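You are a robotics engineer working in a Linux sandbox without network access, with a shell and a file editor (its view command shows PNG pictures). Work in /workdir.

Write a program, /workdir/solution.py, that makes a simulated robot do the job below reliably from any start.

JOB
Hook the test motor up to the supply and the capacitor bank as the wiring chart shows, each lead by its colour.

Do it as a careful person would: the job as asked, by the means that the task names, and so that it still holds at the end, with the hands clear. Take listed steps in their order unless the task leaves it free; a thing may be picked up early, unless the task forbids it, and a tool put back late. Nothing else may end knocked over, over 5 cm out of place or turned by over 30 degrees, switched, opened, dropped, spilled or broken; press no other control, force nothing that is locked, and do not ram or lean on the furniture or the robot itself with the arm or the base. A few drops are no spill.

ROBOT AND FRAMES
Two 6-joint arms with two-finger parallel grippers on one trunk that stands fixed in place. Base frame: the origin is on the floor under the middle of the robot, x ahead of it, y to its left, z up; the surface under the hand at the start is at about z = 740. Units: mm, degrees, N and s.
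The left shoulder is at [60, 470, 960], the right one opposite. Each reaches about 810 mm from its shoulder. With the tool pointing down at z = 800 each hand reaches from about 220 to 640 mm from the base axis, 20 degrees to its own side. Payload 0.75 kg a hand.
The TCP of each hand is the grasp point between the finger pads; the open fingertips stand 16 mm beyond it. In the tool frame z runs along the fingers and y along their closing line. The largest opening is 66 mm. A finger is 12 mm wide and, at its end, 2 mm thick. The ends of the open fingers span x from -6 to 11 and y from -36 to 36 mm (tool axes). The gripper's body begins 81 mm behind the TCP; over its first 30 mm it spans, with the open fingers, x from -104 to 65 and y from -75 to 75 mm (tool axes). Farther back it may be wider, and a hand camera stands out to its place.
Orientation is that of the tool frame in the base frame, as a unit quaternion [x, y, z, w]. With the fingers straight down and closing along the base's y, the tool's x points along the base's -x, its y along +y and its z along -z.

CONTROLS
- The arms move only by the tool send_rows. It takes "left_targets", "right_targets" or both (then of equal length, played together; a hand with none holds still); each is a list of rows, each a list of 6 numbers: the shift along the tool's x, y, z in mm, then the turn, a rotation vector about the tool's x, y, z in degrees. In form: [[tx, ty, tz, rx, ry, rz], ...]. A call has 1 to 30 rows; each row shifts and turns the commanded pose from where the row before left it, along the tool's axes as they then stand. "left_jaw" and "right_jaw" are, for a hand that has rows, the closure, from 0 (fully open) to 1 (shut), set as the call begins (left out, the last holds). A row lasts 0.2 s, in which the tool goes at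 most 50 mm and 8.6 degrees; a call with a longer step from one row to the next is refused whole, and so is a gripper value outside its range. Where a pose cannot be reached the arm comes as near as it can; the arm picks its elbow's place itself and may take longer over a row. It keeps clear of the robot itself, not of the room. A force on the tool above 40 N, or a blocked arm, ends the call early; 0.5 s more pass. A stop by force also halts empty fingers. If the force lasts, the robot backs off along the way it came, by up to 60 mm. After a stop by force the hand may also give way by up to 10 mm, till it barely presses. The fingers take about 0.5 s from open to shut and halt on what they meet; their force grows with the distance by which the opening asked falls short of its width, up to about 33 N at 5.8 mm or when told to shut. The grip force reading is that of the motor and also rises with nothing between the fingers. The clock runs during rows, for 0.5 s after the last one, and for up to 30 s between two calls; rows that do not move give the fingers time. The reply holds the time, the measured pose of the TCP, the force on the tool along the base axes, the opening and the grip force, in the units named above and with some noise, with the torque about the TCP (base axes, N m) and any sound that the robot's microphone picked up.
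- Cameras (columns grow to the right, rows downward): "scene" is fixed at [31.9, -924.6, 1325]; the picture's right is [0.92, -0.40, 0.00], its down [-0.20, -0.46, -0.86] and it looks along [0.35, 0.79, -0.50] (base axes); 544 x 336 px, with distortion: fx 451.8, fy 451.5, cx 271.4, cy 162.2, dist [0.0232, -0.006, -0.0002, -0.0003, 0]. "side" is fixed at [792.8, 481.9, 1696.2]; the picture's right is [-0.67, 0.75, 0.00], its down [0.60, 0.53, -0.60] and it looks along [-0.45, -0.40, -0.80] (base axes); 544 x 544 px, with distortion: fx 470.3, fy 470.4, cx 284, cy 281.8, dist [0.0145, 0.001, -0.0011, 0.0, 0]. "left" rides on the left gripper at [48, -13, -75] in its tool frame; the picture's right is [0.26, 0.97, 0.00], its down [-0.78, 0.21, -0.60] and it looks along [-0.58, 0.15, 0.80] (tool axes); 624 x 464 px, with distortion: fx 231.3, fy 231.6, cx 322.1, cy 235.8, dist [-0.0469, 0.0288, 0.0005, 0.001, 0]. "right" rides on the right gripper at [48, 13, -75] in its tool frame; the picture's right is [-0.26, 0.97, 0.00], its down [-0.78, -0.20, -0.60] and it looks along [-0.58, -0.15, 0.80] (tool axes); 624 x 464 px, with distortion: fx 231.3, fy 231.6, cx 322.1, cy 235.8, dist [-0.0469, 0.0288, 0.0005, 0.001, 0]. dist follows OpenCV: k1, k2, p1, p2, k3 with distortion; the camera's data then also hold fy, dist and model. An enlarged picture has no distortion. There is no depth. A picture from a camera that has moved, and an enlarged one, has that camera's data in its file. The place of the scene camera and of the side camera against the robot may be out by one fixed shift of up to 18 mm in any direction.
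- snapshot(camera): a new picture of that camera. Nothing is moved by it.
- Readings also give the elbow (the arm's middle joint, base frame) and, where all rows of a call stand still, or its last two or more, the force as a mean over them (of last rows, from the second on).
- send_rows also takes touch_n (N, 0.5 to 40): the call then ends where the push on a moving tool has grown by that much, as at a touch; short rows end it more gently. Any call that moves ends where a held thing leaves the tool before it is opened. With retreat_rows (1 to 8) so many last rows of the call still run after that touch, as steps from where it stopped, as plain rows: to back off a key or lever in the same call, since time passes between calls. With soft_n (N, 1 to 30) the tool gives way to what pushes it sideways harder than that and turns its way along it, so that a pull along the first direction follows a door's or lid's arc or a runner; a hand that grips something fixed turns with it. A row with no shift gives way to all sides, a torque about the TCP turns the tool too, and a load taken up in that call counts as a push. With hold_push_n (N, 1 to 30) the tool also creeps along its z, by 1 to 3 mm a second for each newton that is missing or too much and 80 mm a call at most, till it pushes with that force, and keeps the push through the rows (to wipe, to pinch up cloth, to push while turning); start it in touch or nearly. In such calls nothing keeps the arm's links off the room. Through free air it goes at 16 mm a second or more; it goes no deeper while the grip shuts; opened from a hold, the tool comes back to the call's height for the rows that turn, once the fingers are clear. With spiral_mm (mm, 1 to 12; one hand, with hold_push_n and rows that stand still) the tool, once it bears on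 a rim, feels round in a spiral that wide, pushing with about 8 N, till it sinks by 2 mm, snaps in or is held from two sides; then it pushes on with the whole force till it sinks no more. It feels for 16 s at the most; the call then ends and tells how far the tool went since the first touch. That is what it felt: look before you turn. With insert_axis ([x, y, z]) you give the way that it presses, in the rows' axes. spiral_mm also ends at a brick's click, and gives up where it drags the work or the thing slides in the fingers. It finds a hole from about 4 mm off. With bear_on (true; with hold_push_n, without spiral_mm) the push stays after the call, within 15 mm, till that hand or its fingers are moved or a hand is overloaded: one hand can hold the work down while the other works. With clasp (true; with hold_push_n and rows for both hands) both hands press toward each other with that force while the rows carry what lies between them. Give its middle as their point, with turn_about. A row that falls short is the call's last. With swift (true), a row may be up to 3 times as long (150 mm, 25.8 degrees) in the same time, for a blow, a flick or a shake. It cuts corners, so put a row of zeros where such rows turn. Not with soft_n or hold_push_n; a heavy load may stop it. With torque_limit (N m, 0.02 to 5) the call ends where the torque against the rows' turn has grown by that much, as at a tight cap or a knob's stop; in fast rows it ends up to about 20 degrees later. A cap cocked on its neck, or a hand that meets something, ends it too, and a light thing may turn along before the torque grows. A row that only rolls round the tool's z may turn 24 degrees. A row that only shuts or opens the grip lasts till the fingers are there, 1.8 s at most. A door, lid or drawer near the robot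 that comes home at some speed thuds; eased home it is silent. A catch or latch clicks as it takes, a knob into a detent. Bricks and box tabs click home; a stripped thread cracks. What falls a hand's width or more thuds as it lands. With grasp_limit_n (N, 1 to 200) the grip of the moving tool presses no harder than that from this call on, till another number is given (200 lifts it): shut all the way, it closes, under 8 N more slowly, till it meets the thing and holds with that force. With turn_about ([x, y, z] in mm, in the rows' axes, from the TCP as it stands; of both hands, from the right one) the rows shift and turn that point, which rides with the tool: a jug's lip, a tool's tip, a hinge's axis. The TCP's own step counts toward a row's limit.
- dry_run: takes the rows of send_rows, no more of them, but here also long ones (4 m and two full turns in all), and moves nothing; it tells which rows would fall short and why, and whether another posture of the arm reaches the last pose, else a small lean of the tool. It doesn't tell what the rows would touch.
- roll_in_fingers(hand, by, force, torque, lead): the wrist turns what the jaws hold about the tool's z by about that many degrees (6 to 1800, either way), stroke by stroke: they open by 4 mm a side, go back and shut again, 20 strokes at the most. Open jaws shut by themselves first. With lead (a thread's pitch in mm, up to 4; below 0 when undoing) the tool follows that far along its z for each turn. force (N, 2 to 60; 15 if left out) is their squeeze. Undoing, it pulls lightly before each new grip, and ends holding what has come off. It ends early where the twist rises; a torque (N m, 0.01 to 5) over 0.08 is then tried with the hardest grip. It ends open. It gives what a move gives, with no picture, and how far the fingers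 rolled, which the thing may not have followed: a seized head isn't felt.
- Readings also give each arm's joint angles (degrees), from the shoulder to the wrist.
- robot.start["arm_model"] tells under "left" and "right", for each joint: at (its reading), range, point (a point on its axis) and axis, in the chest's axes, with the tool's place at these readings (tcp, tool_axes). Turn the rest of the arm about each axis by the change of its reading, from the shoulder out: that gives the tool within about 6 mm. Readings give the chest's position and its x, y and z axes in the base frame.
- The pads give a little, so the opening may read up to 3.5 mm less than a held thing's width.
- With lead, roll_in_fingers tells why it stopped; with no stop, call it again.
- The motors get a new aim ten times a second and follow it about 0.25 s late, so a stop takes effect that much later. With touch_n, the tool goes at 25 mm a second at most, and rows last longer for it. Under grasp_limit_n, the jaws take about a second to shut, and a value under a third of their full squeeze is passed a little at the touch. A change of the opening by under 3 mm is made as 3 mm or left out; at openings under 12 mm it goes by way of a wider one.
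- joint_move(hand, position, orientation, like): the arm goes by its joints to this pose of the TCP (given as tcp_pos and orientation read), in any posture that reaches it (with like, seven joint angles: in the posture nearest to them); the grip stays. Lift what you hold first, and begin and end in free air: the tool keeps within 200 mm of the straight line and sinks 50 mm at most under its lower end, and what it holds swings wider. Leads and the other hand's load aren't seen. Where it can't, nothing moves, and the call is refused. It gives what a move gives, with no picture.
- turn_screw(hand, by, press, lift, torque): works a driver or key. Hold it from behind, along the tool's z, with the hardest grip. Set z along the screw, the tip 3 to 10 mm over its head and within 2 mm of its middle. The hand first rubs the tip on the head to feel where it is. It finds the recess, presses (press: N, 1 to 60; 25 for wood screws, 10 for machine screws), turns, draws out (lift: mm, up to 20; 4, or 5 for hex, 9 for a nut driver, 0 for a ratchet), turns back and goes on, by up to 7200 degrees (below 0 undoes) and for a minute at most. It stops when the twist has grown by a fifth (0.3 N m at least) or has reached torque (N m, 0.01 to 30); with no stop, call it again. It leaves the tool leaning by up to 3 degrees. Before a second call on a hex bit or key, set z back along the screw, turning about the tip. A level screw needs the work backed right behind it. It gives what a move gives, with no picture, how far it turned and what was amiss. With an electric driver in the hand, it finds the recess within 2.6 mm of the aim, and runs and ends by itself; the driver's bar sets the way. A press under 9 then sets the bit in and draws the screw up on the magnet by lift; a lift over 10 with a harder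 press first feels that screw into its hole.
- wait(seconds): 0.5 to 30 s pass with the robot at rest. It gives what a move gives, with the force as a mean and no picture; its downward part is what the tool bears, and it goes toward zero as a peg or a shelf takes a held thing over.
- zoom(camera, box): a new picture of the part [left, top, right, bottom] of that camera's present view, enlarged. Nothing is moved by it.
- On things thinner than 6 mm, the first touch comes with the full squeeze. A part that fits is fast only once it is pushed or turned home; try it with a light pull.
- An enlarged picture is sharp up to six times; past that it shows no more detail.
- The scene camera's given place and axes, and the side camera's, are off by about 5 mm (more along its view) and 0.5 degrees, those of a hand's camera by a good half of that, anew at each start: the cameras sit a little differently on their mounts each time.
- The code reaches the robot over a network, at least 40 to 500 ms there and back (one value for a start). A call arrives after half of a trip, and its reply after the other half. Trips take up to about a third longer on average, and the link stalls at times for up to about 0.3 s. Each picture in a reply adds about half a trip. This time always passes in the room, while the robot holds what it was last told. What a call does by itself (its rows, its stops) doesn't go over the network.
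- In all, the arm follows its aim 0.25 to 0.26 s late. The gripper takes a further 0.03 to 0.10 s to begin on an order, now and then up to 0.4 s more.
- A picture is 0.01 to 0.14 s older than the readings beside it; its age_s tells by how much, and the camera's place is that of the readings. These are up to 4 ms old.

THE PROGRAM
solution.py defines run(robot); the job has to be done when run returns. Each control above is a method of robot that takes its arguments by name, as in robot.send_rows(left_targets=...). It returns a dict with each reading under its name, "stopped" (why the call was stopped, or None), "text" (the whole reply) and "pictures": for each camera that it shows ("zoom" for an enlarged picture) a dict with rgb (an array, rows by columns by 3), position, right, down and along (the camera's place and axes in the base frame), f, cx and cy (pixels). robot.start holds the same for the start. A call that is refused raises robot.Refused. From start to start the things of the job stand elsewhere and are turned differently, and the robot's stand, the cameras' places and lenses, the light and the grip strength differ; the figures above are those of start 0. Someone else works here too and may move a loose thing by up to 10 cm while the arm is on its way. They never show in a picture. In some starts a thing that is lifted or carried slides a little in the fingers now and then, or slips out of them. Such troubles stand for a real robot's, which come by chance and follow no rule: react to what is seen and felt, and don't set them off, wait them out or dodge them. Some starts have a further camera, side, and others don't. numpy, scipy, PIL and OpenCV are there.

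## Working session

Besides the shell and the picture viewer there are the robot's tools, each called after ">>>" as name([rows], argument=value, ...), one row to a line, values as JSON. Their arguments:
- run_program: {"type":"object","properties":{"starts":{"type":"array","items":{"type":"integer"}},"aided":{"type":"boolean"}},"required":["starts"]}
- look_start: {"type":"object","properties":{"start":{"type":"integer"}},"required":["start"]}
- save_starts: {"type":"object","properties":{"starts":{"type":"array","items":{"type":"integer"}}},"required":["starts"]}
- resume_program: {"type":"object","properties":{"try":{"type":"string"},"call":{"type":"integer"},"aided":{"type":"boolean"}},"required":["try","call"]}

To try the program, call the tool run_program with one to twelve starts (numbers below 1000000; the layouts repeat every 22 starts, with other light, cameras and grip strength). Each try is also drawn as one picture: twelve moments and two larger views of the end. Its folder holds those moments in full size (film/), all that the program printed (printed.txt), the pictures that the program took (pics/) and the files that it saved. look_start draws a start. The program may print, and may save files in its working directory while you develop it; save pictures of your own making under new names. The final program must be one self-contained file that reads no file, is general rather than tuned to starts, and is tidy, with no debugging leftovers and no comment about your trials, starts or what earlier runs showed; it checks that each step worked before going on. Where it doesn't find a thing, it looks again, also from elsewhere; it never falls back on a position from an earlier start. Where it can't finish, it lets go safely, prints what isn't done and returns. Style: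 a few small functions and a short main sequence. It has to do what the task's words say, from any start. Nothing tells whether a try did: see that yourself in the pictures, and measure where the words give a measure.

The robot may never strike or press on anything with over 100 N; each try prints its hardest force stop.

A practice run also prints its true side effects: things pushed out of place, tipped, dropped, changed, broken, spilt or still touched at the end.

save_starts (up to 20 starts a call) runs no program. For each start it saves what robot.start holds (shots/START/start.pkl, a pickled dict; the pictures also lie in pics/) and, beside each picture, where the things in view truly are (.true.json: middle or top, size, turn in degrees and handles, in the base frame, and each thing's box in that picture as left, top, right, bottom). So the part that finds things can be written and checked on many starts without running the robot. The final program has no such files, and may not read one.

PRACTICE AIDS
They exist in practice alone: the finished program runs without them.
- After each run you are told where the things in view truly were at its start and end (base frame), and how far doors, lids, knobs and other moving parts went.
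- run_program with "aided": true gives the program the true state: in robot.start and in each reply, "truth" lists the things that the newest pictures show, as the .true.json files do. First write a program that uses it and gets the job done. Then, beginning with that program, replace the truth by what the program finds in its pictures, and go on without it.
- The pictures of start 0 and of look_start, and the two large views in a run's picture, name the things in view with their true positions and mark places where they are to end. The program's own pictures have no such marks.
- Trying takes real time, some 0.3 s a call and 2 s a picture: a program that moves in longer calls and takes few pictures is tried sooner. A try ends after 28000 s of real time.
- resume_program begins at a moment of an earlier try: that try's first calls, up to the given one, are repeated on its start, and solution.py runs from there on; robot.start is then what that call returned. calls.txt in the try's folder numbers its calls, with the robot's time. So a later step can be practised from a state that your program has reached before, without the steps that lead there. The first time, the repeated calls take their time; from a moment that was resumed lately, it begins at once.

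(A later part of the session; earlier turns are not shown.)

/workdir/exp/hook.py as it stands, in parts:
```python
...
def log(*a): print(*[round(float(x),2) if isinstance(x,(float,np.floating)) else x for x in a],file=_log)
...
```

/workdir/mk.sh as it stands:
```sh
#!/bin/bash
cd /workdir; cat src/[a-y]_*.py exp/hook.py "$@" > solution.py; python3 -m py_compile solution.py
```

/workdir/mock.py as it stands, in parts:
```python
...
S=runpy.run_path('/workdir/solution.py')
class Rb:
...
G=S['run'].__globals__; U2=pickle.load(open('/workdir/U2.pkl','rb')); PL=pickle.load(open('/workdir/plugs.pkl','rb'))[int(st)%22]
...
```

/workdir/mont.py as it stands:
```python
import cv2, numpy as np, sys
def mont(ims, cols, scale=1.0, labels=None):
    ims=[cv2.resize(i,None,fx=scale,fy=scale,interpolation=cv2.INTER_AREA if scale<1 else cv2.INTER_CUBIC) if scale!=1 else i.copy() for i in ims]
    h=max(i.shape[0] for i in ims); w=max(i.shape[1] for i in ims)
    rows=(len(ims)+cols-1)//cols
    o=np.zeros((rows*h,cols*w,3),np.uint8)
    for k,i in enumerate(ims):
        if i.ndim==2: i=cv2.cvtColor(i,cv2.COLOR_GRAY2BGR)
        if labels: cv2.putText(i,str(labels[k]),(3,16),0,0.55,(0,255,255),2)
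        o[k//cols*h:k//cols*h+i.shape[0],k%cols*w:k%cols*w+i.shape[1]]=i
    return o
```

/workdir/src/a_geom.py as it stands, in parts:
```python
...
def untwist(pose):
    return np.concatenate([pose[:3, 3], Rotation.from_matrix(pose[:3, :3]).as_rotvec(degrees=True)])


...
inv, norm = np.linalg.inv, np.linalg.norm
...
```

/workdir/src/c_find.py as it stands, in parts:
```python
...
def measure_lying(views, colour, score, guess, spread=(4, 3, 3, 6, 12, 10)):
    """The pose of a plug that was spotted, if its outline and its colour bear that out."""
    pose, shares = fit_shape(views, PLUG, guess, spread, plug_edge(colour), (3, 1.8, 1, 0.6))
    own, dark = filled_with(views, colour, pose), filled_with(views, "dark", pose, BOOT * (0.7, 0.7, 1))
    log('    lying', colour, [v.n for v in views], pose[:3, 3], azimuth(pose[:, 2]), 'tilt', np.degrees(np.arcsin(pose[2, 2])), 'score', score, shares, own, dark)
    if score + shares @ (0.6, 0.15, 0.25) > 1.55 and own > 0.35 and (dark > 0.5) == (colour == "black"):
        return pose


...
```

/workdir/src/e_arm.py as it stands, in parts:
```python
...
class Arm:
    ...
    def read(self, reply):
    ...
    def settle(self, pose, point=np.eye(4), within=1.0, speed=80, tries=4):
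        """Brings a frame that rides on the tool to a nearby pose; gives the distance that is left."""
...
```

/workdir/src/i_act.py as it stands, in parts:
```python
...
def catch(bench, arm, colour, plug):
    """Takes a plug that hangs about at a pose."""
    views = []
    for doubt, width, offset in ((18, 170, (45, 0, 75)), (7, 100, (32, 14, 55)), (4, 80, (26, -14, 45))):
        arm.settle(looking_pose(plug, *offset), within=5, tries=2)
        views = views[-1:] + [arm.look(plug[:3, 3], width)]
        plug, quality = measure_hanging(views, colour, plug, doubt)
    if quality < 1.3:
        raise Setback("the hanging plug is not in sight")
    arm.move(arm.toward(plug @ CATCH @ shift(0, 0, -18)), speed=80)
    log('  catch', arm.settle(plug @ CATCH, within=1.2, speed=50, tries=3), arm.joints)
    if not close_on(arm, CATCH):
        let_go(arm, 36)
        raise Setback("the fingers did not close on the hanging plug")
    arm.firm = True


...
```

```bash
cd /workdir && cat mock.py exp/hook.py brief.sh dev.py t19.py
```

```text
"""kinematic stand-in: python3 mock.py [start]; runs solution.py in /tmp/mock"""
import pickle,runpy,os,sys,numpy as np
from scipy.spatial.transform import Rotation
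st=sys.argv[1] if len(sys.argv)>1 else '0'
os.makedirs('/tmp/mock',exist_ok=True); os.chdir('/tmp/mock')
S=runpy.run_path('/workdir/solution.py')
class Rb:
    class Refused(Exception): pass
    def __init__(s):
        s.start=pickle.load(open(f'/workdir/shots/{st}/start.pkl','rb')); s.arms={n:S['Arm'].__new__(S['Arm']) for n in('left','right')}; [S['_ainit'](a,s,n) for n,a in s.arms.items()]; s.r={k:v for k,v in s.start.items() if k!='pictures'}; s.n=0
    def rep(s):
        s.n+=1
        for n,a in s.arms.items():
            q=a.command+S['SAG']; T=a.chain(q); a.joints=q
            s.r.update({n+'_tcp_pos':T[:3,3].tolist(),n+'_orientation':Rotation.from_matrix(T[:3,:3]).as_quat().tolist(),n+'_joint angles':np.insert(q,2,0).tolist(),n+'_finger_gap':a.gap,n+'_mean force':[0,0,0]})
        return dict(s.r,stopped=None,text="")
    def send_rows(s,**k):
        for n,a in s.arms.items():
            if n+'_jaw' in k: a.gap=max(66*(1-k[n+'_jaw']),11.9)
            R=k.get(n+'_targets',[]); assert len(R)<=30
            for r in R:
                assert np.linalg.norm(r[:3])<=50 and np.linalg.norm(r[3:])<=8.6,r
                a.command=a.toward(a.chain(a.command)@S['twist'](r),a.command)
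        return s.rep()
    def wait(s,seconds): return s.rep()
    def joint_move(s,hand,position,orientation,like):
        s.arms[hand].command=np.delete(like,2); return s.rep()
    def snapshot(s,camera):
        p=dict(s.start['pictures'][camera])
        if camera in s.arms:
            c=s.arms[camera].pose@s.arms[camera].mount; p.update(position=c[:3,3],right=c[:3,0],down=c[:3,1],along=c[:3,2])
        return dict(pictures={camera:p})
    def zoom(s,camera,box): return dict(pictures={'zoom':s.snapshot(camera)['pictures'][camera]})
    def wait(s,seconds): return s.rep()
G=S['run'].__globals__; U2=pickle.load(open('/workdir/U2.pkl','rb')); PL=pickle.load(open('/workdir/plugs.pkl','rb'))[int(st)%22]
def gb(b):
    b.panel=G['shift'](*U2[int(st)%22][:2],788)
    for a in b.arms.values(): a.tint=np.zeros(3); a.swing(G['home'](a))
G['get_bearings']=gb
G['spot_lying']=lambda v,c,m,r,f:[(1.4,p) for k,p in PL if k==c and np.abs(p[:2,3]-m[:2]).max()<r]
G['measure_lying']=lambda v,c,s,g,*a:g
_pick,_lay=G['pick'],G['lay_down']
def pick(b,c,plan):
    r=_pick(b,c,plan); i=min(range(len(PL)),key=lambda i:np.linalg.norm((PL[i][1]-plan.plug)[:3,3])); pick.c=PL.pop(i)[0]; return r
def lay(pl,plan):
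    lg=G['let_go']; G['let_go']=lambda a:(PL.append((pick.c,a.pose@G['inv'](G['hand_on_plug'](*G['squared'](plan.grip))))),lg(a)); r=_lay(pl,plan); G['let_go']=lg; return r
G['pick'],G['lay_down']=pick,lay
G['overview']=lambda t:None
G['fit_shape']=lambda v,parts,g,*a,**k:(g,np.ones(len(parts)))
_b=G['Arm'].bear
def bear(s,f,*a): r=_b(s,f*0.02,*a); s.heard='snap'; return r
G['Arm'].bear=bear
r=Rb(); S['run'](r); print('mock done',r.n)

# ---- dev hooks
import pickle,sys,os,time
np.set_printoptions(precision=1,suppress=True,linewidth=200)
_log=open('log.txt','w',buffering=1); _views=[]; _state={'calls':0,'bench':None,'robot':None}
def log(*a): print(*[round(float(x),2) if isinstance(x,(float,np.floating)) else x for x in a],file=_log)
_look=Arm.look
def _look2(self,*a,**k):
    v=_look(self,*a,**k); os.makedirs('views',exist_ok=True); v.n=len(_views); b=_state['bench']; f=sys._getframe(1)
    pic=dict(v.picture); pic['rgb']=cv2.imencode('.png',pic['rgb'])[1]
    pickle.dump(dict(pic=pic,camera=v.camera,hand=v.hand,gap=v.gap,tint=v.tint,arm=self.name,q=self.joints,cmd=self.command,mount=self.mount,clock=self.reply['clock'],args=a,
        panel=b and b.panel,filled=b and dict(b.filled),caller=f.f_code.co_name,loc={k:x for k,x in f.f_locals.items() if isinstance(x,(str,np.ndarray,int,float))}),open('views/%03d.pkl'%v.n,'wb')); _views.append(1)
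    return v
Arm.look=_look2
class _Count:
    def __init__(s,r): s.r=r; s.start=r.start; s.Refused=r.Refused
    def __getattr__(s,n):
        f=getattr(s.r,n)
        def g(**k):
            _state['calls']+=1; r=f(**k)
            if r.get('stopped'): log('  !! stopped',n,r['stopped'].split('):')[-1][:60],sys._getframe(3).f_code.co_name)
            for l in r.get('text','').splitlines():
                if not l.startswith(('left','right','chest','clock','scene','side','zoom','force stops','stopped','heard')) and 'stops so far' not in l and l.strip() and n not in('snapshot','zoom'): log('  ..',l[:200])
            return r
        return g
_ainit=Arm.__init__
def _ainit2(self,robot,name):
    if _state['robot'] is None: _state['robot']=_Count(robot)
    _ainit(self,_state['robot'],name)
Arm.__init__=_ainit2
_binit=Bench.__init__
def _binit2(self,*a): _binit(self,*a); _state['bench']=self
Bench.__init__=_binit2
def checkpoint(tag):
    b=_state['bench']; r=_state['robot'].wait(seconds=0.5); log('CHECKPOINT',tag,'call',_state['calls'],'clock',r['clock'],'view',len(_views))
    pickle.dump((_state['calls'],{k:v for k,v in b.__dict__.items() if k!='arms'},{n:{k:v for k,v in a.__dict__.items() if k!='robot'} for n,a in b.arms.items()}),open('cp_%d.pkl'%_state['calls'],'wb'))
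def restore(robot,path):
    _state['calls'],B,A=pickle.load(open(path,'rb')); _state['robot']=_Count(robot); arms={}
    for n,d in A.items(): a=arms[n]=Arm.__new__(Arm); a.__dict__.update(d); a.robot=_state['robot']
    b=Bench(arms); b.__dict__.update(B); return b
def overview(tag=''):
    r=_state['robot']; b=_state['bench']; cam='side' if 'side' in r.start.get('pictures',{}) else 'scene'
    p=r.start['pictures'].get(cam)
    if p is None: return
    v=View(p); c=v.project(place(b.panel,(0,0,0))); h=v.pixels_per_mm(b.panel[:3,3])*330
    im=r.zoom(camera=cam,box=[int(max(c[0]-h,0)),int(max(c[1]-h*.85,0)),int(min(c[0]+h,v.size[0])),int(min(c[1]+h*.75,v.size[1]))])['pictures']['zoom']['rgb']
    os.makedirs('over',exist_ok=True); cv2.imwrite('over/%04d_%s.jpg'%(_state['calls'],tag.replace(' ','')),im[...,::-1])
def side_view(tag):
    r=_state['robot']; cam='side' if 'side' in r.start.get('pictures',{}) or 'side' in _state.get('cams',()) else 'scene'
    os.makedirs('over',exist_ok=True); im=r.snapshot(camera=cam)['pictures'][cam]['rgb']; cv2.imwrite('over/%04d_%s.jpg'%(_state['calls'],tag),im[...,::-1])
#!/bin/bash
grep -v "^  over\|^  enter\|^  press\|^  unload\|^  aim\|^  down\|^  sight\|^    lying\|^  \.\.\|^  carry\|^  held\|^  hover [0-9]* \[" /workdir/runs/${1/_/_start}/log.txt | sed 's/array//g; s/  */ /g; s/\[ /[/g; s/\. /  /g; s/\.,/,/g; s/\.\]/]/g; s/CHECKPOINT/CP/; s/(the readings.*//; s/the force on the tool passed its limit/force/' | cut -c1-150
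import glob,pickle,json,time,sys
exec(''.join(open(f).read() for f in sorted(glob.glob('/workdir/src/[a-y]_*.py'))))
from mont import mont
log=print
np.set_printoptions(precision=2,suppress=True,linewidth=200)
def draw(view,parts,pose,im=None,col=(255,0,255)):
    im=view.picture['rgb'][...,::-1].copy() if im is None else im
    for part in parts:
        h=cv2.convexHull((view.project(place(pose,part))*16).clip(-1e6,1e6).astype(np.int32)); cv2.polylines(im,[h],True,col,1,cv2.LINE_AA,4)
    return im
def crop(view,im,point,mm=40,out=260):
    u=view.project(np.array(point)); s=out/(2*mm*view.pixels_per_mm(np.array(point)))
    return cv2.warpAffine(im,np.array([[s,0,out/2-s*u[0]],[0,s,out/2-s*u[1]]]),(out,out))
def loadv(run,n):
    d=pickle.load(open(f'/workdir/runs/{run}/views/{n:03d}.pkl','rb')); d['pic']['rgb']=d['pic']['rgb'] if d['pic']['rgb'].ndim==3 else cv2.imdecode(d['pic']['rgb'],1); v=View(d['pic'],d['camera'],d['hand'],d['gap'],d['tint']); v.d=d; v.n=n; return v
def rpics(run,pat='*'): return [cv2.imread(f) for f in sorted(glob.glob(f'/workdir/runs/{run}/pics/{pat}.png')) if '/000_' not in f]
from dev import *
class R: pass
def bench_for(l):
    r=R(); r.start=pickle.load(open(f'shots/{l}/start.pkl','rb')); b=Bench({n:Arm(r,n) for n in('left','right')}); b.panel=shift(*U2[l][:2],788); return b
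U2=pickle.load(open('U2.pkl','rb')); PL=pickle.load(open('plugs.pkl','rb'))
if __name__=='__main__':
    print(U2[0],PL[0])
```

View /workdir/start0/pics/000_side.png

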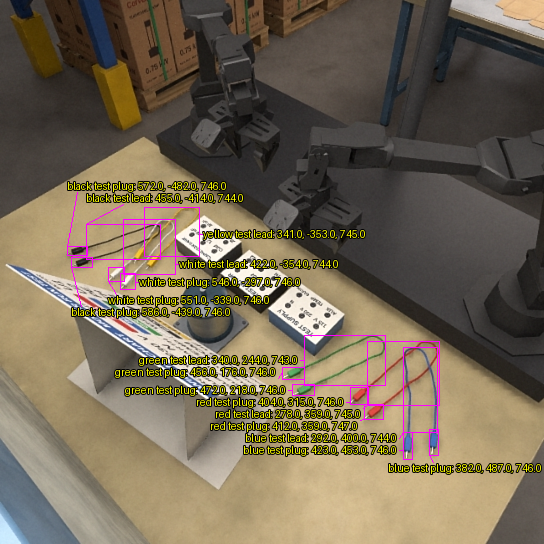

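```bash
cd /workdir && python3 - <<'E'
import re
p='src/c_find.py'; s=open(p).read()
s=s.replace('if score + shares @ (0.6, 0.15, 0.25) > 1.55 and own > 0.35','if score + shares @ (0.6, 0.15, 0.25) > 1.55 and shares[0] > 0.45 and own > 0.35')
open(p,'w').write(s)
p='src/i_act.py'; s=open(p).read()
s=s.replace("""    log('  catch', arm.settle(plug @ CATCH, within=1.2, speed=50, tries=3), arm.joints)
""","""    arm.settle(plug @ CATCH, within=1.2, speed=50, tries=3)
    log('  catch', untwist(inv(plug @ CATCH) @ arm.pose), arm.joints)
""")
open(p,'w').write(s)
p='mock.py'; s=open(p).read()
i=s.index("_pick,_lay=G['pick']")
s=s[:i]+'''G['overview']=G['side_view']=lambda t='':None
G['fit_shape']=lambda v,parts,g,*a,**k:(g,np.ones(len(parts)))
G['measure_hanging']=lambda v,c,g,d:(g,2.0)
G['depth_in']=lambda a,g:8 if 'pull' not in a.heard else -1
_b=G['Arm'].bear
def bear(s,f,*a): r=_b(s,f*0.02,*a); s.heard='snap'+' pull'*int(f[2]>0); return r
G['Arm'].bear=bear
r=Rb(); S['run'](r); print('mock done',r.n)
'''
open(p,'w').write(s)
E
./mk.sh && for s in 0 6; do (time python3 mock.py $s) 2>&1 | tail -8; grep -v "held\|press\|unload\|aim\|felt\|over\|down\|hover\|gap" /tmp/mock/log.txt | cut -c1-200; done
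```

```text
Not done: the yellow lead is not plugged into 20 uF.
Not done: the yellow lead is not plugged into Z2.
mock done 462

real	0m19.179s
user	0m18.934s
sys	0m0.396s
[337.5 -36.5 788.    0.    0.    0. ] [0. 0. 0. 0. 0. 0. 0. 0. 0. 0. 0. 0.] [0. 0. 0. 0. 0. 0. 0. 0. 0. 0. 0. 0.]
['red', 'black', 'blue', 'white', 'green', 'yellow']
CHECKPOINT red call 3 clock 0.0 view 0
 plugs [(array([ 68., 397., -41.]), -13, 0, np.float32(0.17)), (array([ 60., 352., -42.]), -8, 0, np.float32(0.0))]
 plan 0.0 left (35, 0, 0, 0) [  32.6   24.1  141.  -140.8   22.2  -16.5] True
CHECKPOINT red call 24 clock 0.0 view 8
  catch [-4.5 -1.1 -0.3  0.1 -0.5 -0.2] [ 67.3  17.3 107.7  69.1  18.4 -83.1]
CHECKPOINT red call 44 clock 0.0 view 11
  carry U1 [ 67.3  17.3 107.7  69.1  18.4 -83.1] [ 76.1  45.6  83.2 -62.6  56.9 115.4] 0 0.0
 seated U1
CHECKPOINT red call 65 clock 0.0 view 15
  carry 230 V [ 53.6   4.9 135.  -83.1  51.7 140.7] [ 73.1  29.9 118.8 -83.1  52.1 141. ] 0 0.0
 seated 230 V
CHECKPOINT black call 85 clock 0.0 view 19
 plugs [(array([ 242., -400.,  -42.]), -20, 0, np.float32(0.4)), (array([ 228., -443.,  -42.]), -21, 0, np.float32(0.6))]
 plan -0.13 right (35, 0, 0, 0) [ 10.7  37.8 105.6 -72.4  17.9 -82.5] True
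CHECKPOINT black call 106 clock 0.0 view 27
  catch [-4.7 -0.3 -0.  -0.  -0.5  0.3] [ 67.6  17.  108.1  69.3  18.3 -83.3]
CHECKPOINT black call 126 clock 0.0 view 30
  carry Z1 [ 67.6  17.  108.1  69.3  18.3 -83.3] [ 77.   53.3  67.3 -60.4  54.2 102.3] -10 -0.62
 seated Z1
CHECKPOINT black call 147 clock 0.0 view 34
  carry COM [ 44.9  -0.5 143.  -87.5  50.6 145.5] [ 71.5  27.  125.6 -87.5  51.1 145.8] 0 0.0
 seated COM
CHECKPOINT blue call 167 clock 0.0 view 38
 plugs [(array([ 38., 521., -42.]), 25, 0, np.float32(0.95)), (array([ 79., 486., -42.]), 28, 0, np.float32(1.0))]
 plugs []
 plugs [(array([ 38., 521., -42.]), 25, 0, np.float32(0.22)), (array([ 79., 486., -42.]), 28, 0, np.float32(0.88))]
 plan 0.0 left (35, 0, 0, 0) [  10.7   21.6  150.6 -136.2   29.    -9.5] True
CHECKPOINT blue call 205 clock 0.0 view 52
  catch [-4.5 -1.1 -0.3  0.1 -0.5 -0.2] [ 67.4  17.2 108.   69.7  18.3 -83.7]
CHECKPOINT blue call 225 clock 0.0 view 55
  carry U2 [ 67.4  17.2 108.   69.7  18.3 -83.7] [ 74.8  39.8  95.4 -67.2  53.3 122. ] 0 -2.68
 seated U2
CHECKPOINT blue call 246 clock 0.0 view 59
  carry N [ 57.7   9.2 127.8 -77.7  53.7 134.3] [ 74.9  34.2 109.1 -77.8  54.  134.5] 0 0.0
 seated N
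CHECKPOINT white call 266 clock 0.0 view 63
 plugs []
 plugs [(array([ 202., -262.,  -42.]), 16, 0, np.float32(0.52)), (array([ 207., -304.,  -42.]), 10, 0, np.float32(0.1))]
 plan -5.38 right (35, 0, -12, 0) [ 22.   35.1 112.1 -91.8  16.6 -84.9] True
CHECKPOINT white call 293 clock 0.0 view 72
  catch [-4.7 -0.3 -0.  -0.  -0.5  0.3] [  67.6   17.1  107.9 -110.9  -18.4   97. ]
CHECKPOINT white call 316 clock 0.0 view 75
  carry TH [  93.2   12.2   75.6 -125.3   91.3  -93.7] [  60.3   31.5  118.1  161.2   25.4 -168.5] 70 -20.76
 seated TH
CHECKPOINT white call 339 clock 0.0 view 79
  carry TEMP [ 21.7 -11.  156.6 -38.4 -30.8  18.4] [ 46.3  18.6 139.4 -37.  -30.8  17.1] -70 -4.38
 seated TEMP
CHECKPOINT green call 363 clock 0.0 view 83
 plugs [(array([128., 257., -42.]), -21, 0, np.float32(0.46)), (array([112., 215., -42.]), -21, 0, np.float32(0.0))]
 plan -8.67 left (35, 0, -26, 0) [  30.4   33.6  120.1  -48.1  -20.5 -110.5] True
CHECKPOINT green call 392 clock 0.0 view 91
  catch [-4.5 -1.1 -0.3  0.1 -0.5 -0.2] [  67.3   17.   108.1 -110.6  -18.4   96.6]
CHECKPOINT green call 414 clock 0.0 view 94
  carry PE [  67.3   17.   108.1 -110.6  -18.4   96.6] [ 57.2  27.  123.5 -27.1 -22.   17. ] 70 -13.47
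 seated PE
CHECKPOINT green call 438 clock 0.0 view 98
  carry EARTH [ 36.6  -4.5 154.9  -4.6 -34.2   2.2] [ 57.1  22.5 136.5  -4.2 -34.1   1.8] -60 -24.42
 seated EARTH
CHECKPOINT yellow call 460 clock 0.0 view 102
 plugs []
 plugs []
 plugs []
 plugs []
 plugs []
 plugs []
 plugs []
 plugs []
 plugs []
 plugs []
 plugs []
 plugs []
 plugs []
 setback no plug is in sight and within reach
CHECKPOINT yellow call 499 clock 0.0 view 115
 plugs []
 plugs []
 plugs []
 plugs []
 plugs []
 plugs []
 plugs []
 plugs []
 plugs []
 plugs []
 plugs []
 plugs []
 plugs []
 setback no plug is in sight and within reach
CHECKPOINT yellow call 538 clock 0.0 view 128
 plugs []
 plugs []
 plugs []
 plugs []
 plugs []
 plugs []
 plugs []
 plugs []
 plugs []
 plugs []
 plugs []
 plugs []
 plugs []
 setback no plug is in sight and within reach
CHECKPOINT yellow call 577 clock 0.0 view 141
 plugs []
 plugs []
 plugs []
 plugs []
 plugs []
 plugs []
 plugs []
 plugs []
 plugs []
 plugs []
 plugs []
 plugs []
 plugs []
 setback no plug is in sight and within reach
Not done: the yellow lead is not plugged into 20 uF.
Not done: the yellow lead is not plugged into Z2.
mock done 456

real	0m20.131s
user	0m19.872s
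sys	0m0.408s
[455.   99.2 788.    0.    0.    0. ] [0. 0. 0. 0. 0. 0. 0. 0. 0. 0. 0. 0.] [0. 0. 0. 0. 0. 0. 0. 0. 0. 0. 0. 0.]
['red', 'blue', 'black', 'white', 'green', 'yellow']
CHECKPOINT red call 3 clock 0.0 view 0
 plugs [(array([ 91., 409., -42.]), 6, 0, np.float32(0.52)), (array([ 96., 365., -42.]), 6, 0, np.float32(0.2))]
 plan -4.08 left (35, 0, 12, 0) [  8.3  34.3 114.1 -93.3  17.9 -81.2] True
CHECKPOINT red call 24 clock 0.0 view 8
  catch [-4.1 -1.5 -0.7  0.2 -0.4 -0.3] [ 53.3  26.3  92.7  60.8  31.6 -82.3]
CHECKPOINT red call 43 clock 0.0 view 11
  carry U1 [ 53.3  26.3  92.7  60.8  31.6 -82.3] [ 59.1  61.2  51.  -21.4  19.5  26.2] 50 -10.19
 seated U1
CHECKPOINT red call 61 clock 0.0 view 15
  carry 230 V [  20.2   10.6  132.7 -119.3   39.2  154.1] [  42.9   24.7  131.2 -119.2   39.7  154.1] 0 0.0
 seated 230 V
CHECKPOINT blue call 81 clock 0.0 view 19
 plugs [(array([182., 487., -42.]), 14, 0, np.float32(1.0)), (array([193., 444., -42.]), 14, 0, np.float32(0.98))]
 plugs []
 plugs [(array([182., 487., -42.]), 14, 0, np.float32(0.0)), (array([193., 444., -42.]), 14, 0, np.float32(0.11))]
 plan -4.0 left (35, 0, 12, 0) [  -6.3   45.1   89.4  -52.6   18.  -129.3] True
CHECKPOINT blue call 119 clock 0.0 view 33
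  catch [-4.1 -1.5 -0.7  0.2 -0.4 -0.3] [ 53.2  26.1  92.9  60.8  31.7 -82.4]
CHECKPOINT blue call 138 clock 0.0 view 36
  carry U2 [ 53.2  26.1  92.9  60.8  31.7 -82.4] [ 59.7  54.4  64.9 -51.2  19.3  62.6] 40 -2.93
 seated U2
CHECKPOINT blue call 157 clock 0.0 view 40
  carry N [  26.7   11.8  129.  -109.1   39.8  147. ] [  48.2   27.4  124.5 -109.1   40.3  147.1] 0 0.0
 seated N
CHECKPOINT black call 177 clock 0.0 view 44
 plugs [(array([ 202., -361.,  -42.]), 7, 0, np.float32(1.0)), (array([ 208., -406.,  -42.]), 7, 0, np.float32(1.0))]
 plugs []
 plugs []
 plugs [(array([ 202., -361.,  -42.]), 7, 0, np.float32(0.01)), (array([ 208., -406.,  -42.]), 7, 0, np.float32(0.75))]
 plan 0.0 right (35, 0, 0, 0) [  22.2   51.5   75.4  -25.    20.8 -143.9] True
CHECKPOINT black call 214 clock 0.0 view 59
  catch [-4.5  0.1 -0.2 -0.1 -0.4  0.4] [ 53.4  26.3  92.4  60.3  31.8 -81.8]
CHECKPOINT black call 234 clock 0.0 view 62
  carry Z1 [ 53.4  26.3  92.4  60.3  31.8 -81.8] [ 61.7  47.3  79.6 -63.1  54.6 111.5] 10 -0.62
 seated Z1
CHECKPOINT black call 255 clock 0.0 view 66
  carry COM [ 45.5  23.4 103.7 -72.6  49.9 113. ] [ 63.6  47.5  80.4 -72.7  50.2 113.2] 0 0.0
 seated COM
CHECKPOINT white call 277 clock 0.0 view 70
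 plugs []
 plugs [(array([  15., -284.,  -42.]), 2, 0, np.float32(0.49)), (array([  17., -329.,  -42.]), 2, 0, np.float32(0.0))]
 plan 0.0 right (35, 0, 0, 0) [ 39.3  33.8 115.  -84.3  20.4 -64.2] True
CHECKPOINT white call 301 clock 0.0 view 79
  catch [-4.5  0.1 -0.2 -0.1 -0.4  0.4] [ 53.4  26.6  92.2  60.4  31.8 -81.8]
CHECKPOINT white call 320 clock 0.0 view 82
  carry TH [  77.2   14.2   72.8 -125.3   77.8  -85.2] [ 66.   57.2  61.9 -68.4  22.8  82.4] 40 -4.74
 seated TH
CHECKPOINT white call 338 clock 0.0 view 86
  carry TEMP [  22.3    3.4  139.3 -111.2   36.3  149.7] [  46.5   20.4  135.3 -111.2   36.6  149.9] 0 0.0
 seated TEMP
CHECKPOINT green call 358 clock 0.0 view 90
 plugs [(array([ 85., 247., -42.]), 29, 0, np.float32(0.24)), (array([107., 208., -42.]), 29, 0, np.float32(0.48))]
 plan -19.88 left (0, 0, 0, 180) [14.7 44.2 82.2  0.  53.6 43.7] False
CHECKPOINT green call 384 clock 0.0 view 97
  catch [-4.1 -1.5 -0.7  0.2 -0.4 -0.3] [ 53.3  26.4  92.4  60.5  31.7 -82. ]
CHECKPOINT green call 404 clock 0.0 view 100
  catch [-4.5  0.1 -0.2 -0.1 -0.4  0.4] [ 53.3  26.8  91.7  60.   32.  -81.5]
CHECKPOINT green call 423 clock 0.0 view 103
  carry PE [  75.3   14.8   74.1 -130.8   78.2  -81.3] [ 66.1  53.4  67.  -61.9  30.8  83.3] 30 -1.88
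 seated PE
CHECKPOINT green call 441 clock 0.0 view 107
  carry EARTH [ 31.7   7.2 130.4 -85.9  43.7 137.4] [ 54.4  25.8 123.1 -86.   43.8 137.8] 10 -0.62
 seated EARTH
CHECKPOINT yellow call 463 clock 0.0 view 111
 plugs []
 plugs []
 plugs []
 plugs []
 plugs []
 plugs []
 plugs []
 plugs []
 plugs []
 plugs []
 plugs []
 plugs []
 plugs []
 setback no plug is in sight and within reach
CHECKPOINT yellow call 502 clock 0.0 view 124
 plugs []
 plugs []
 plugs []
 plugs []
 plugs []
 plugs []
 plugs []
 plugs []
 plugs []
 plugs []
 plugs []
 plugs []
 plugs []
 setback no plug is in sight and within reach
CHECKPOINT yellow call 541 clock 0.0 view 137
 plugs []
 plugs []
 plugs []
 plugs []
 plugs []
 plugs []
 plugs []
 plugs []
 plugs []
 plugs []
 plugs []
 plugs []
 plugs []
 setback no plug is in sight and within reach
CHECKPOINT yellow call 580 clock 0.0 view 150
 plugs []
 plugs []
 plugs []
 plugs []
 plugs []
 plugs []
 plugs []
 plugs []
 plugs []
 plugs []
 plugs []
 plugs []
 plugs []
 setback no plug is in sight and within reach
```

```bash
cd /workdir
sed -i 's/\^  held\\|/^  held\\|^    hanging\\|^  felt\\|^  gap\\|^  pull\\|/' brief.sh; cat brief.sh
```

```text
#!/bin/bash
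grep -v "^  over\|^  enter\|^  press\|^  unload\|^  aim\|^  down\|^  sight\|^    lying\|^  \.\.\|^  carry\|^  held\|^    hanging\|^  felt\|^  gap\|^  pull\|^  hover [0-9]* \[" /workdir/runs/${1/_/_start}/log.txt | sed 's/array//g; s/  */ /g; s/\[ /[/g; s/\. /  /g; s/\.,/,/g; s/\.\]/]/g; s/CHECKPOINT/CP/; s/(the readings.*//; s/the force on the tool passed its limit/force/' | cut -c1-150
```

>>> run_program(starts=[44,50,47,55])

```text
start 44: the program ran to its end; ended at 1019 s after 635 calls; force stops 2, the hardest at 40 N; side effects: mt yellow lead is still touched; picture: runs/020_start44/film.png
truly, at the start (base frame, mm): red test lead middle [278.0, 359.0, 745.0]; red test plug middle [412.0, 359.0, 747.0], turned -103.0 degrees; red test plug middle [404.0, 315.0, 746.0], turned -98.0 degrees; blue test lead middle [292.0, 400.0, 744.0]; blue test plug middle [382.0, 487.0, 746.0], turned -65.0 degrees; blue test plug middle [423.0, 453.0, 746.0], turned -62.0 degrees; green test lead middle [340.0, 244.0, 743.0]; green test plug middle [472.0, 218.0, 746.0], turned -111.0 degrees; green test plug middle [456.0, 176.0, 746.0], turned -111.0 degrees; white test lead middle [422.0, -354.0, 744.0]; white test plug middle [546.0, -297.0, 746.0], turned -74.0 degrees; white test plug middle [551.0, -339.0, 746.0], turned -80.0 degrees; black test lead middle [455.0, -414.0, 744.0]; black test plug middle [586.0, -439.0, 746.0], turned -110.0 degrees; black test plug middle [572.0, -482.0, 746.0], turned -111.0 degrees; yellow test lead middle [341.0, -353.0, 745.0]
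truly, at the end (base frame, mm): red test lead middle [348.0, 160.0, 774.0]; red test plug middle [204.0, 84.0, 753.0], turned 100.0 degrees; red test plug middle [271.0, 255.0, 748.0], turned 95.0 degrees; blue test lead middle [314.0, 183.0, 788.0]; blue test plug middle [212.0, 57.0, 750.0], turned 43.0 degrees; blue test plug middle [297.0, 242.0, 750.0], turned -108.0 degrees; green test lead middle [338.0, 243.0, 743.0]; green test plug middle [471.0, 218.0, 746.0], turned -111.0 degrees; green test plug middle [452.0, 177.0, 746.0], turned -109.0 degrees; white test lead middle [334.0, 81.0, 827.0]; white test plug middle [311.0, 115.0, 806.0], turned -122.0 degrees; white test plug middle [311.0, -8.0, 795.0], turned -131.0 degrees; black test lead middle [364.0, -222.0, 773.0]; black test plug middle [287.0, -346.0, 749.0], turned 83.0 degrees; black test plug middle [236.0, -106.0, 753.0], turned 74.0 degrees; yellow test lead middle [303.0, -93.0, 922.0]
Stopped: stopped in row 4 (right hand): the force on the tool passed its limit at 40 N (the readings are from after the stop); the commanded pose is now the measured one
Not done: the red lead is not plugged into 230 V.
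Not done: the red lead is not plugged into U1.
Not done: the blue lead is not plugged into N.
Not done: the blue lead is not plugged into U2.
Not done: the black lead is not plugged into COM.
Not done: the black lead is not plugged into Z1.
Not done: the green lead is not plugged into EARTH.
Not done: the green lead is not plugged into PE.

start 50: the program ran to its end; ended at 1135 s after 541 calls; force stops 1, the hardest at 49 N; side effects: mt green lead is still touched; picture: runs/020_start50/film.png
truly, at the start (base frame, mm): red test lead middle [424.0, 473.0, 743.0]; red test plug middle [553.0, 510.0, 746.0], turned -84.0 degrees; red test plug middle [558.0, 465.0, 746.0], turned -84.0 degrees; blue test lead middle [520.0, 542.0, 743.0]; blue test plug middle [643.0, 589.0, 746.0], turned -76.0 degrees; blue test plug middle [654.0, 545.0, 746.0], turned -76.0 degrees; green test lead middle [449.0, 360.0, 743.0]; green test plug middle [546.0, 351.0, 746.0], turned -61.0 degrees; green test plug middle [568.0, 311.0, 746.0], turned -61.0 degrees; white test lead middle [346.0, -212.0, 743.0]; white test plug middle [477.0, -185.0, 746.0], turned -88.0 degrees; white test plug middle [479.0, -230.0, 746.0], turned -88.0 degrees; black test lead middle [537.0, -296.0, 744.0]; black test plug middle [664.0, -261.0, 746.0], turned -83.0 degrees; black test plug middle [670.0, -305.0, 746.0], turned -83.0 degrees; yellow test lead middle [413.0, -356.0, 743.0]
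truly, at the end (base frame, mm): red test lead middle [477.0, 236.0, 766.0]; red test plug middle [334.0, 142.0, 746.0], turned 119.0 degrees; red test plug middle [418.0, 364.0, 758.0], turned 92.0 degrees; blue test lead middle [320.0, 304.0, 746.0]; blue test plug middle [376.0, 123.0, 747.0], turned 20.0 degrees; blue test plug middle [449.0, 384.0, 749.0], turned 57.0 degrees; green test lead middle [390.0, 325.0, 892.0]; green test plug middle [388.0, 386.0, 813.0], turned -58.0 degrees; green test plug middle [371.0, 327.0, 750.0], turned 6.0 degrees; white test lead middle [452.0, -100.0, 776.0]; white test plug middle [380.0, -192.0, 747.0], turned 74.0 degrees; white test plug middle [305.0, -67.0, 753.0], turned 111.0 degrees; black test lead middle [522.0, 40.0, 857.0]; black test plug middle [451.0, 58.0, 795.0], turned 180.0 degrees; black test plug middle [451.0, -23.0, 803.0], turned 88.0 degrees; yellow test lead middle [413.0, -356.0, 743.0]
Stopped: stopped in row 6 (left hand): the force on the tool passed its limit at 49 N (the readings are from after the stop); the commanded pose is now the measured one
Not done: the red lead is not plugged into 230 V.
Not done: the red lead is not plugged into U1.
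Not done: the blue lead is not plugged into N.
Not done: the blue lead is not plugged into U2.
Not done: the white lead is not plugged into TEMP.
Not done: the white lead is not plugged into TH.
Not done: the green lead is not plugged into EARTH.
Not done: the green lead is not plugged into PE.
Not done: the yellow lead is not plugged into 20 uF.
Not done: the yellow lead is not plugged into Z2.

start 47: the program ran to its end; ended at 411 s after 269 calls; force stops 22, the hardest at 40 N; side effects: mt red lead is still touched; picture: runs/020_start47/film.png
truly, at the start (base frame, mm): red test lead middle [474.0, 316.0, 743.0]; red test plug middle [601.0, 275.0, 746.0], turned -118.0 degrees; red test plug middle [580.0, 235.0, 746.0], turned -118.0 degrees; blue test lead middle [387.0, 450.0, 743.0]; blue test plug middle [514.0, 407.0, 746.0], turned -118.0 degrees; blue test plug middle [492.0, 368.0, 746.0], turned -118.0 degrees; green test lead middle [428.0, 153.0, 743.0]; green test plug middle [550.0, 151.0, 746.0], turned -83.0 degrees; green test plug middle [556.0, 106.0, 746.0], turned -83.0 degrees; white test lead middle [435.0, -362.0, 743.0]; white test plug middle [494.0, -256.0, 746.0], turned -92.0 degrees; white test plug middle [493.0, -301.0, 746.0], turned -92.0 degrees; black test lead middle [535.0, -482.0, 743.0]; black test plug middle [637.0, -416.0, 746.0], turned -115.0 degrees; black test plug middle [618.0, -457.0, 746.0], turned -115.0 degrees; yellow test lead middle [389.0, -496.0, 743.0]
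truly, at the end (base frame, mm): red test lead middle [357.0, 57.0, 904.0]; red test plug middle [399.0, -56.0, 797.0], turned -90.0 degrees; red test plug middle [401.0, 66.0, 806.0], turned 88.0 degrees; blue test lead middle [387.0, 450.0, 743.0]; blue test plug middle [514.0, 407.0, 746.0], turned -118.0 degrees; blue test plug middle [492.0, 368.0, 746.0], turned -118.0 degrees; green test lead middle [428.0, 153.0, 743.0]; green test plug middle [550.0, 151.0, 746.0], turned -83.0 degrees; green test plug middle [556.0, 106.0, 746.0], turned -83.0 degrees; white test lead middle [435.0, -362.0, 743.0]; white test plug middle [494.0, -256.0, 746.0], turned -92.0 degrees; white test plug middle [493.0, -301.0, 746.0], turned -92.0 degrees; black test lead middle [535.0, -482.0, 743.0]; black test plug middle [637.0, -416.0, 746.0], turned -115.0 degrees; black test plug middle [618.0, -457.0, 746.0], turned -115.0 degrees; yellow test lead middle [389.0, -496.0, 743.0]
Stopped: stopped in row 3 (left hand): the force on the tool passed its limit at 40 N (the readings are from after the stop); the commanded pose is now the measured one
Not done: the blue lead is not plugged into N.
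Not done: the blue lead is not plugged into U2.
Not done: the white lead is not plugged into TEMP.
Not done: the white lead is not plugged into TH.
Not done: the black lead is not plugged into COM.
Not done: the black lead is not plugged into Z1.
Not done: the green lead is not plugged into EARTH.
Not done: the green lead is not plugged into PE.
Not done: the yellow lead is not plugged into 20 uF.
Not done: the yellow lead is not plugged into Z2.

start 55: the program ran to its end; ended at 973 s after 562 calls; force stops 11, the hardest at 40 N; side effects: none; picture: runs/020_start55/film.png
truly, at the start (base frame, mm): red test lead middle [360.0, 408.0, 743.0]; red test plug middle [485.0, 457.0, 746.0], turned -78.0 degrees; red test plug middle [494.0, 413.0, 746.0], turned -78.0 degrees; blue test lead middle [489.0, 614.0, 743.0]; blue test plug middle [610.0, 558.0, 746.0], turned -124.0 degrees; blue test plug middle [585.0, 521.0, 746.0], turned -124.0 degrees; green test lead middle [417.0, 297.0, 743.0]; green test plug middle [520.0, 298.0, 746.0], turned -63.0 degrees; green test plug middle [541.0, 258.0, 746.0], turned -63.0 degrees; white test lead middle [515.0, -90.0, 743.0]; white test plug middle [632.0, -149.0, 746.0], turned -126.0 degrees; white test plug middle [606.0, -185.0, 746.0], turned -126.0 degrees; black test lead middle [495.0, -381.0, 743.0]; black test plug middle [624.0, -419.0, 746.0], turned -116.0 degrees; black test plug middle [604.0, -459.0, 746.0], turned -116.0 degrees; yellow test lead middle [393.0, -295.0, 743.0]
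truly, at the end (base frame, mm): red test lead middle [373.0, 222.0, 807.0]; red test plug middle [239.0, 136.0, 748.0], turned 130.0 degrees; red test plug middle [436.0, 360.0, 750.0], turned 118.0 degrees; blue test lead middle [316.0, 180.0, 809.0]; blue test plug middle [389.0, 61.0, 796.0], turned -57.0 degrees; blue test plug middle [401.0, 173.0, 806.0], turned 69.0 degrees; green test lead middle [281.0, 248.0, 748.0]; green test plug middle [354.0, 399.0, 747.0], turned 23.0 degrees; green test plug middle [283.0, 66.0, 747.0], turned -136.0 degrees; white test lead middle [515.0, -90.0, 743.0]; white test plug middle [632.0, -149.0, 746.0], turned -126.0 degrees; white test plug middle [606.0, -185.0, 746.0], turned -126.0 degrees; black test lead middle [495.0, -381.0, 743.0]; black test plug middle [624.0, -419.0, 746.0], turned -116.0 degrees; black test plug middle [604.0, -459.0, 746.0], turned -116.0 degrees; yellow test lead middle [430.0, -15.0, 859.0]
Not done: the red lead is not plugged into 230 V.
Not done: the red lead is not plugged into U1.
Not done: the white lead is not plugged into TEMP.
Not done: the white lead is not plugged into TH.
Not done: the black lead is not plugged into COM.
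Not done: the black lead is not plugged into Z1.
Not done: the green lead is not plugged into EARTH.
Not done: the green lead is not plugged into PE.
```

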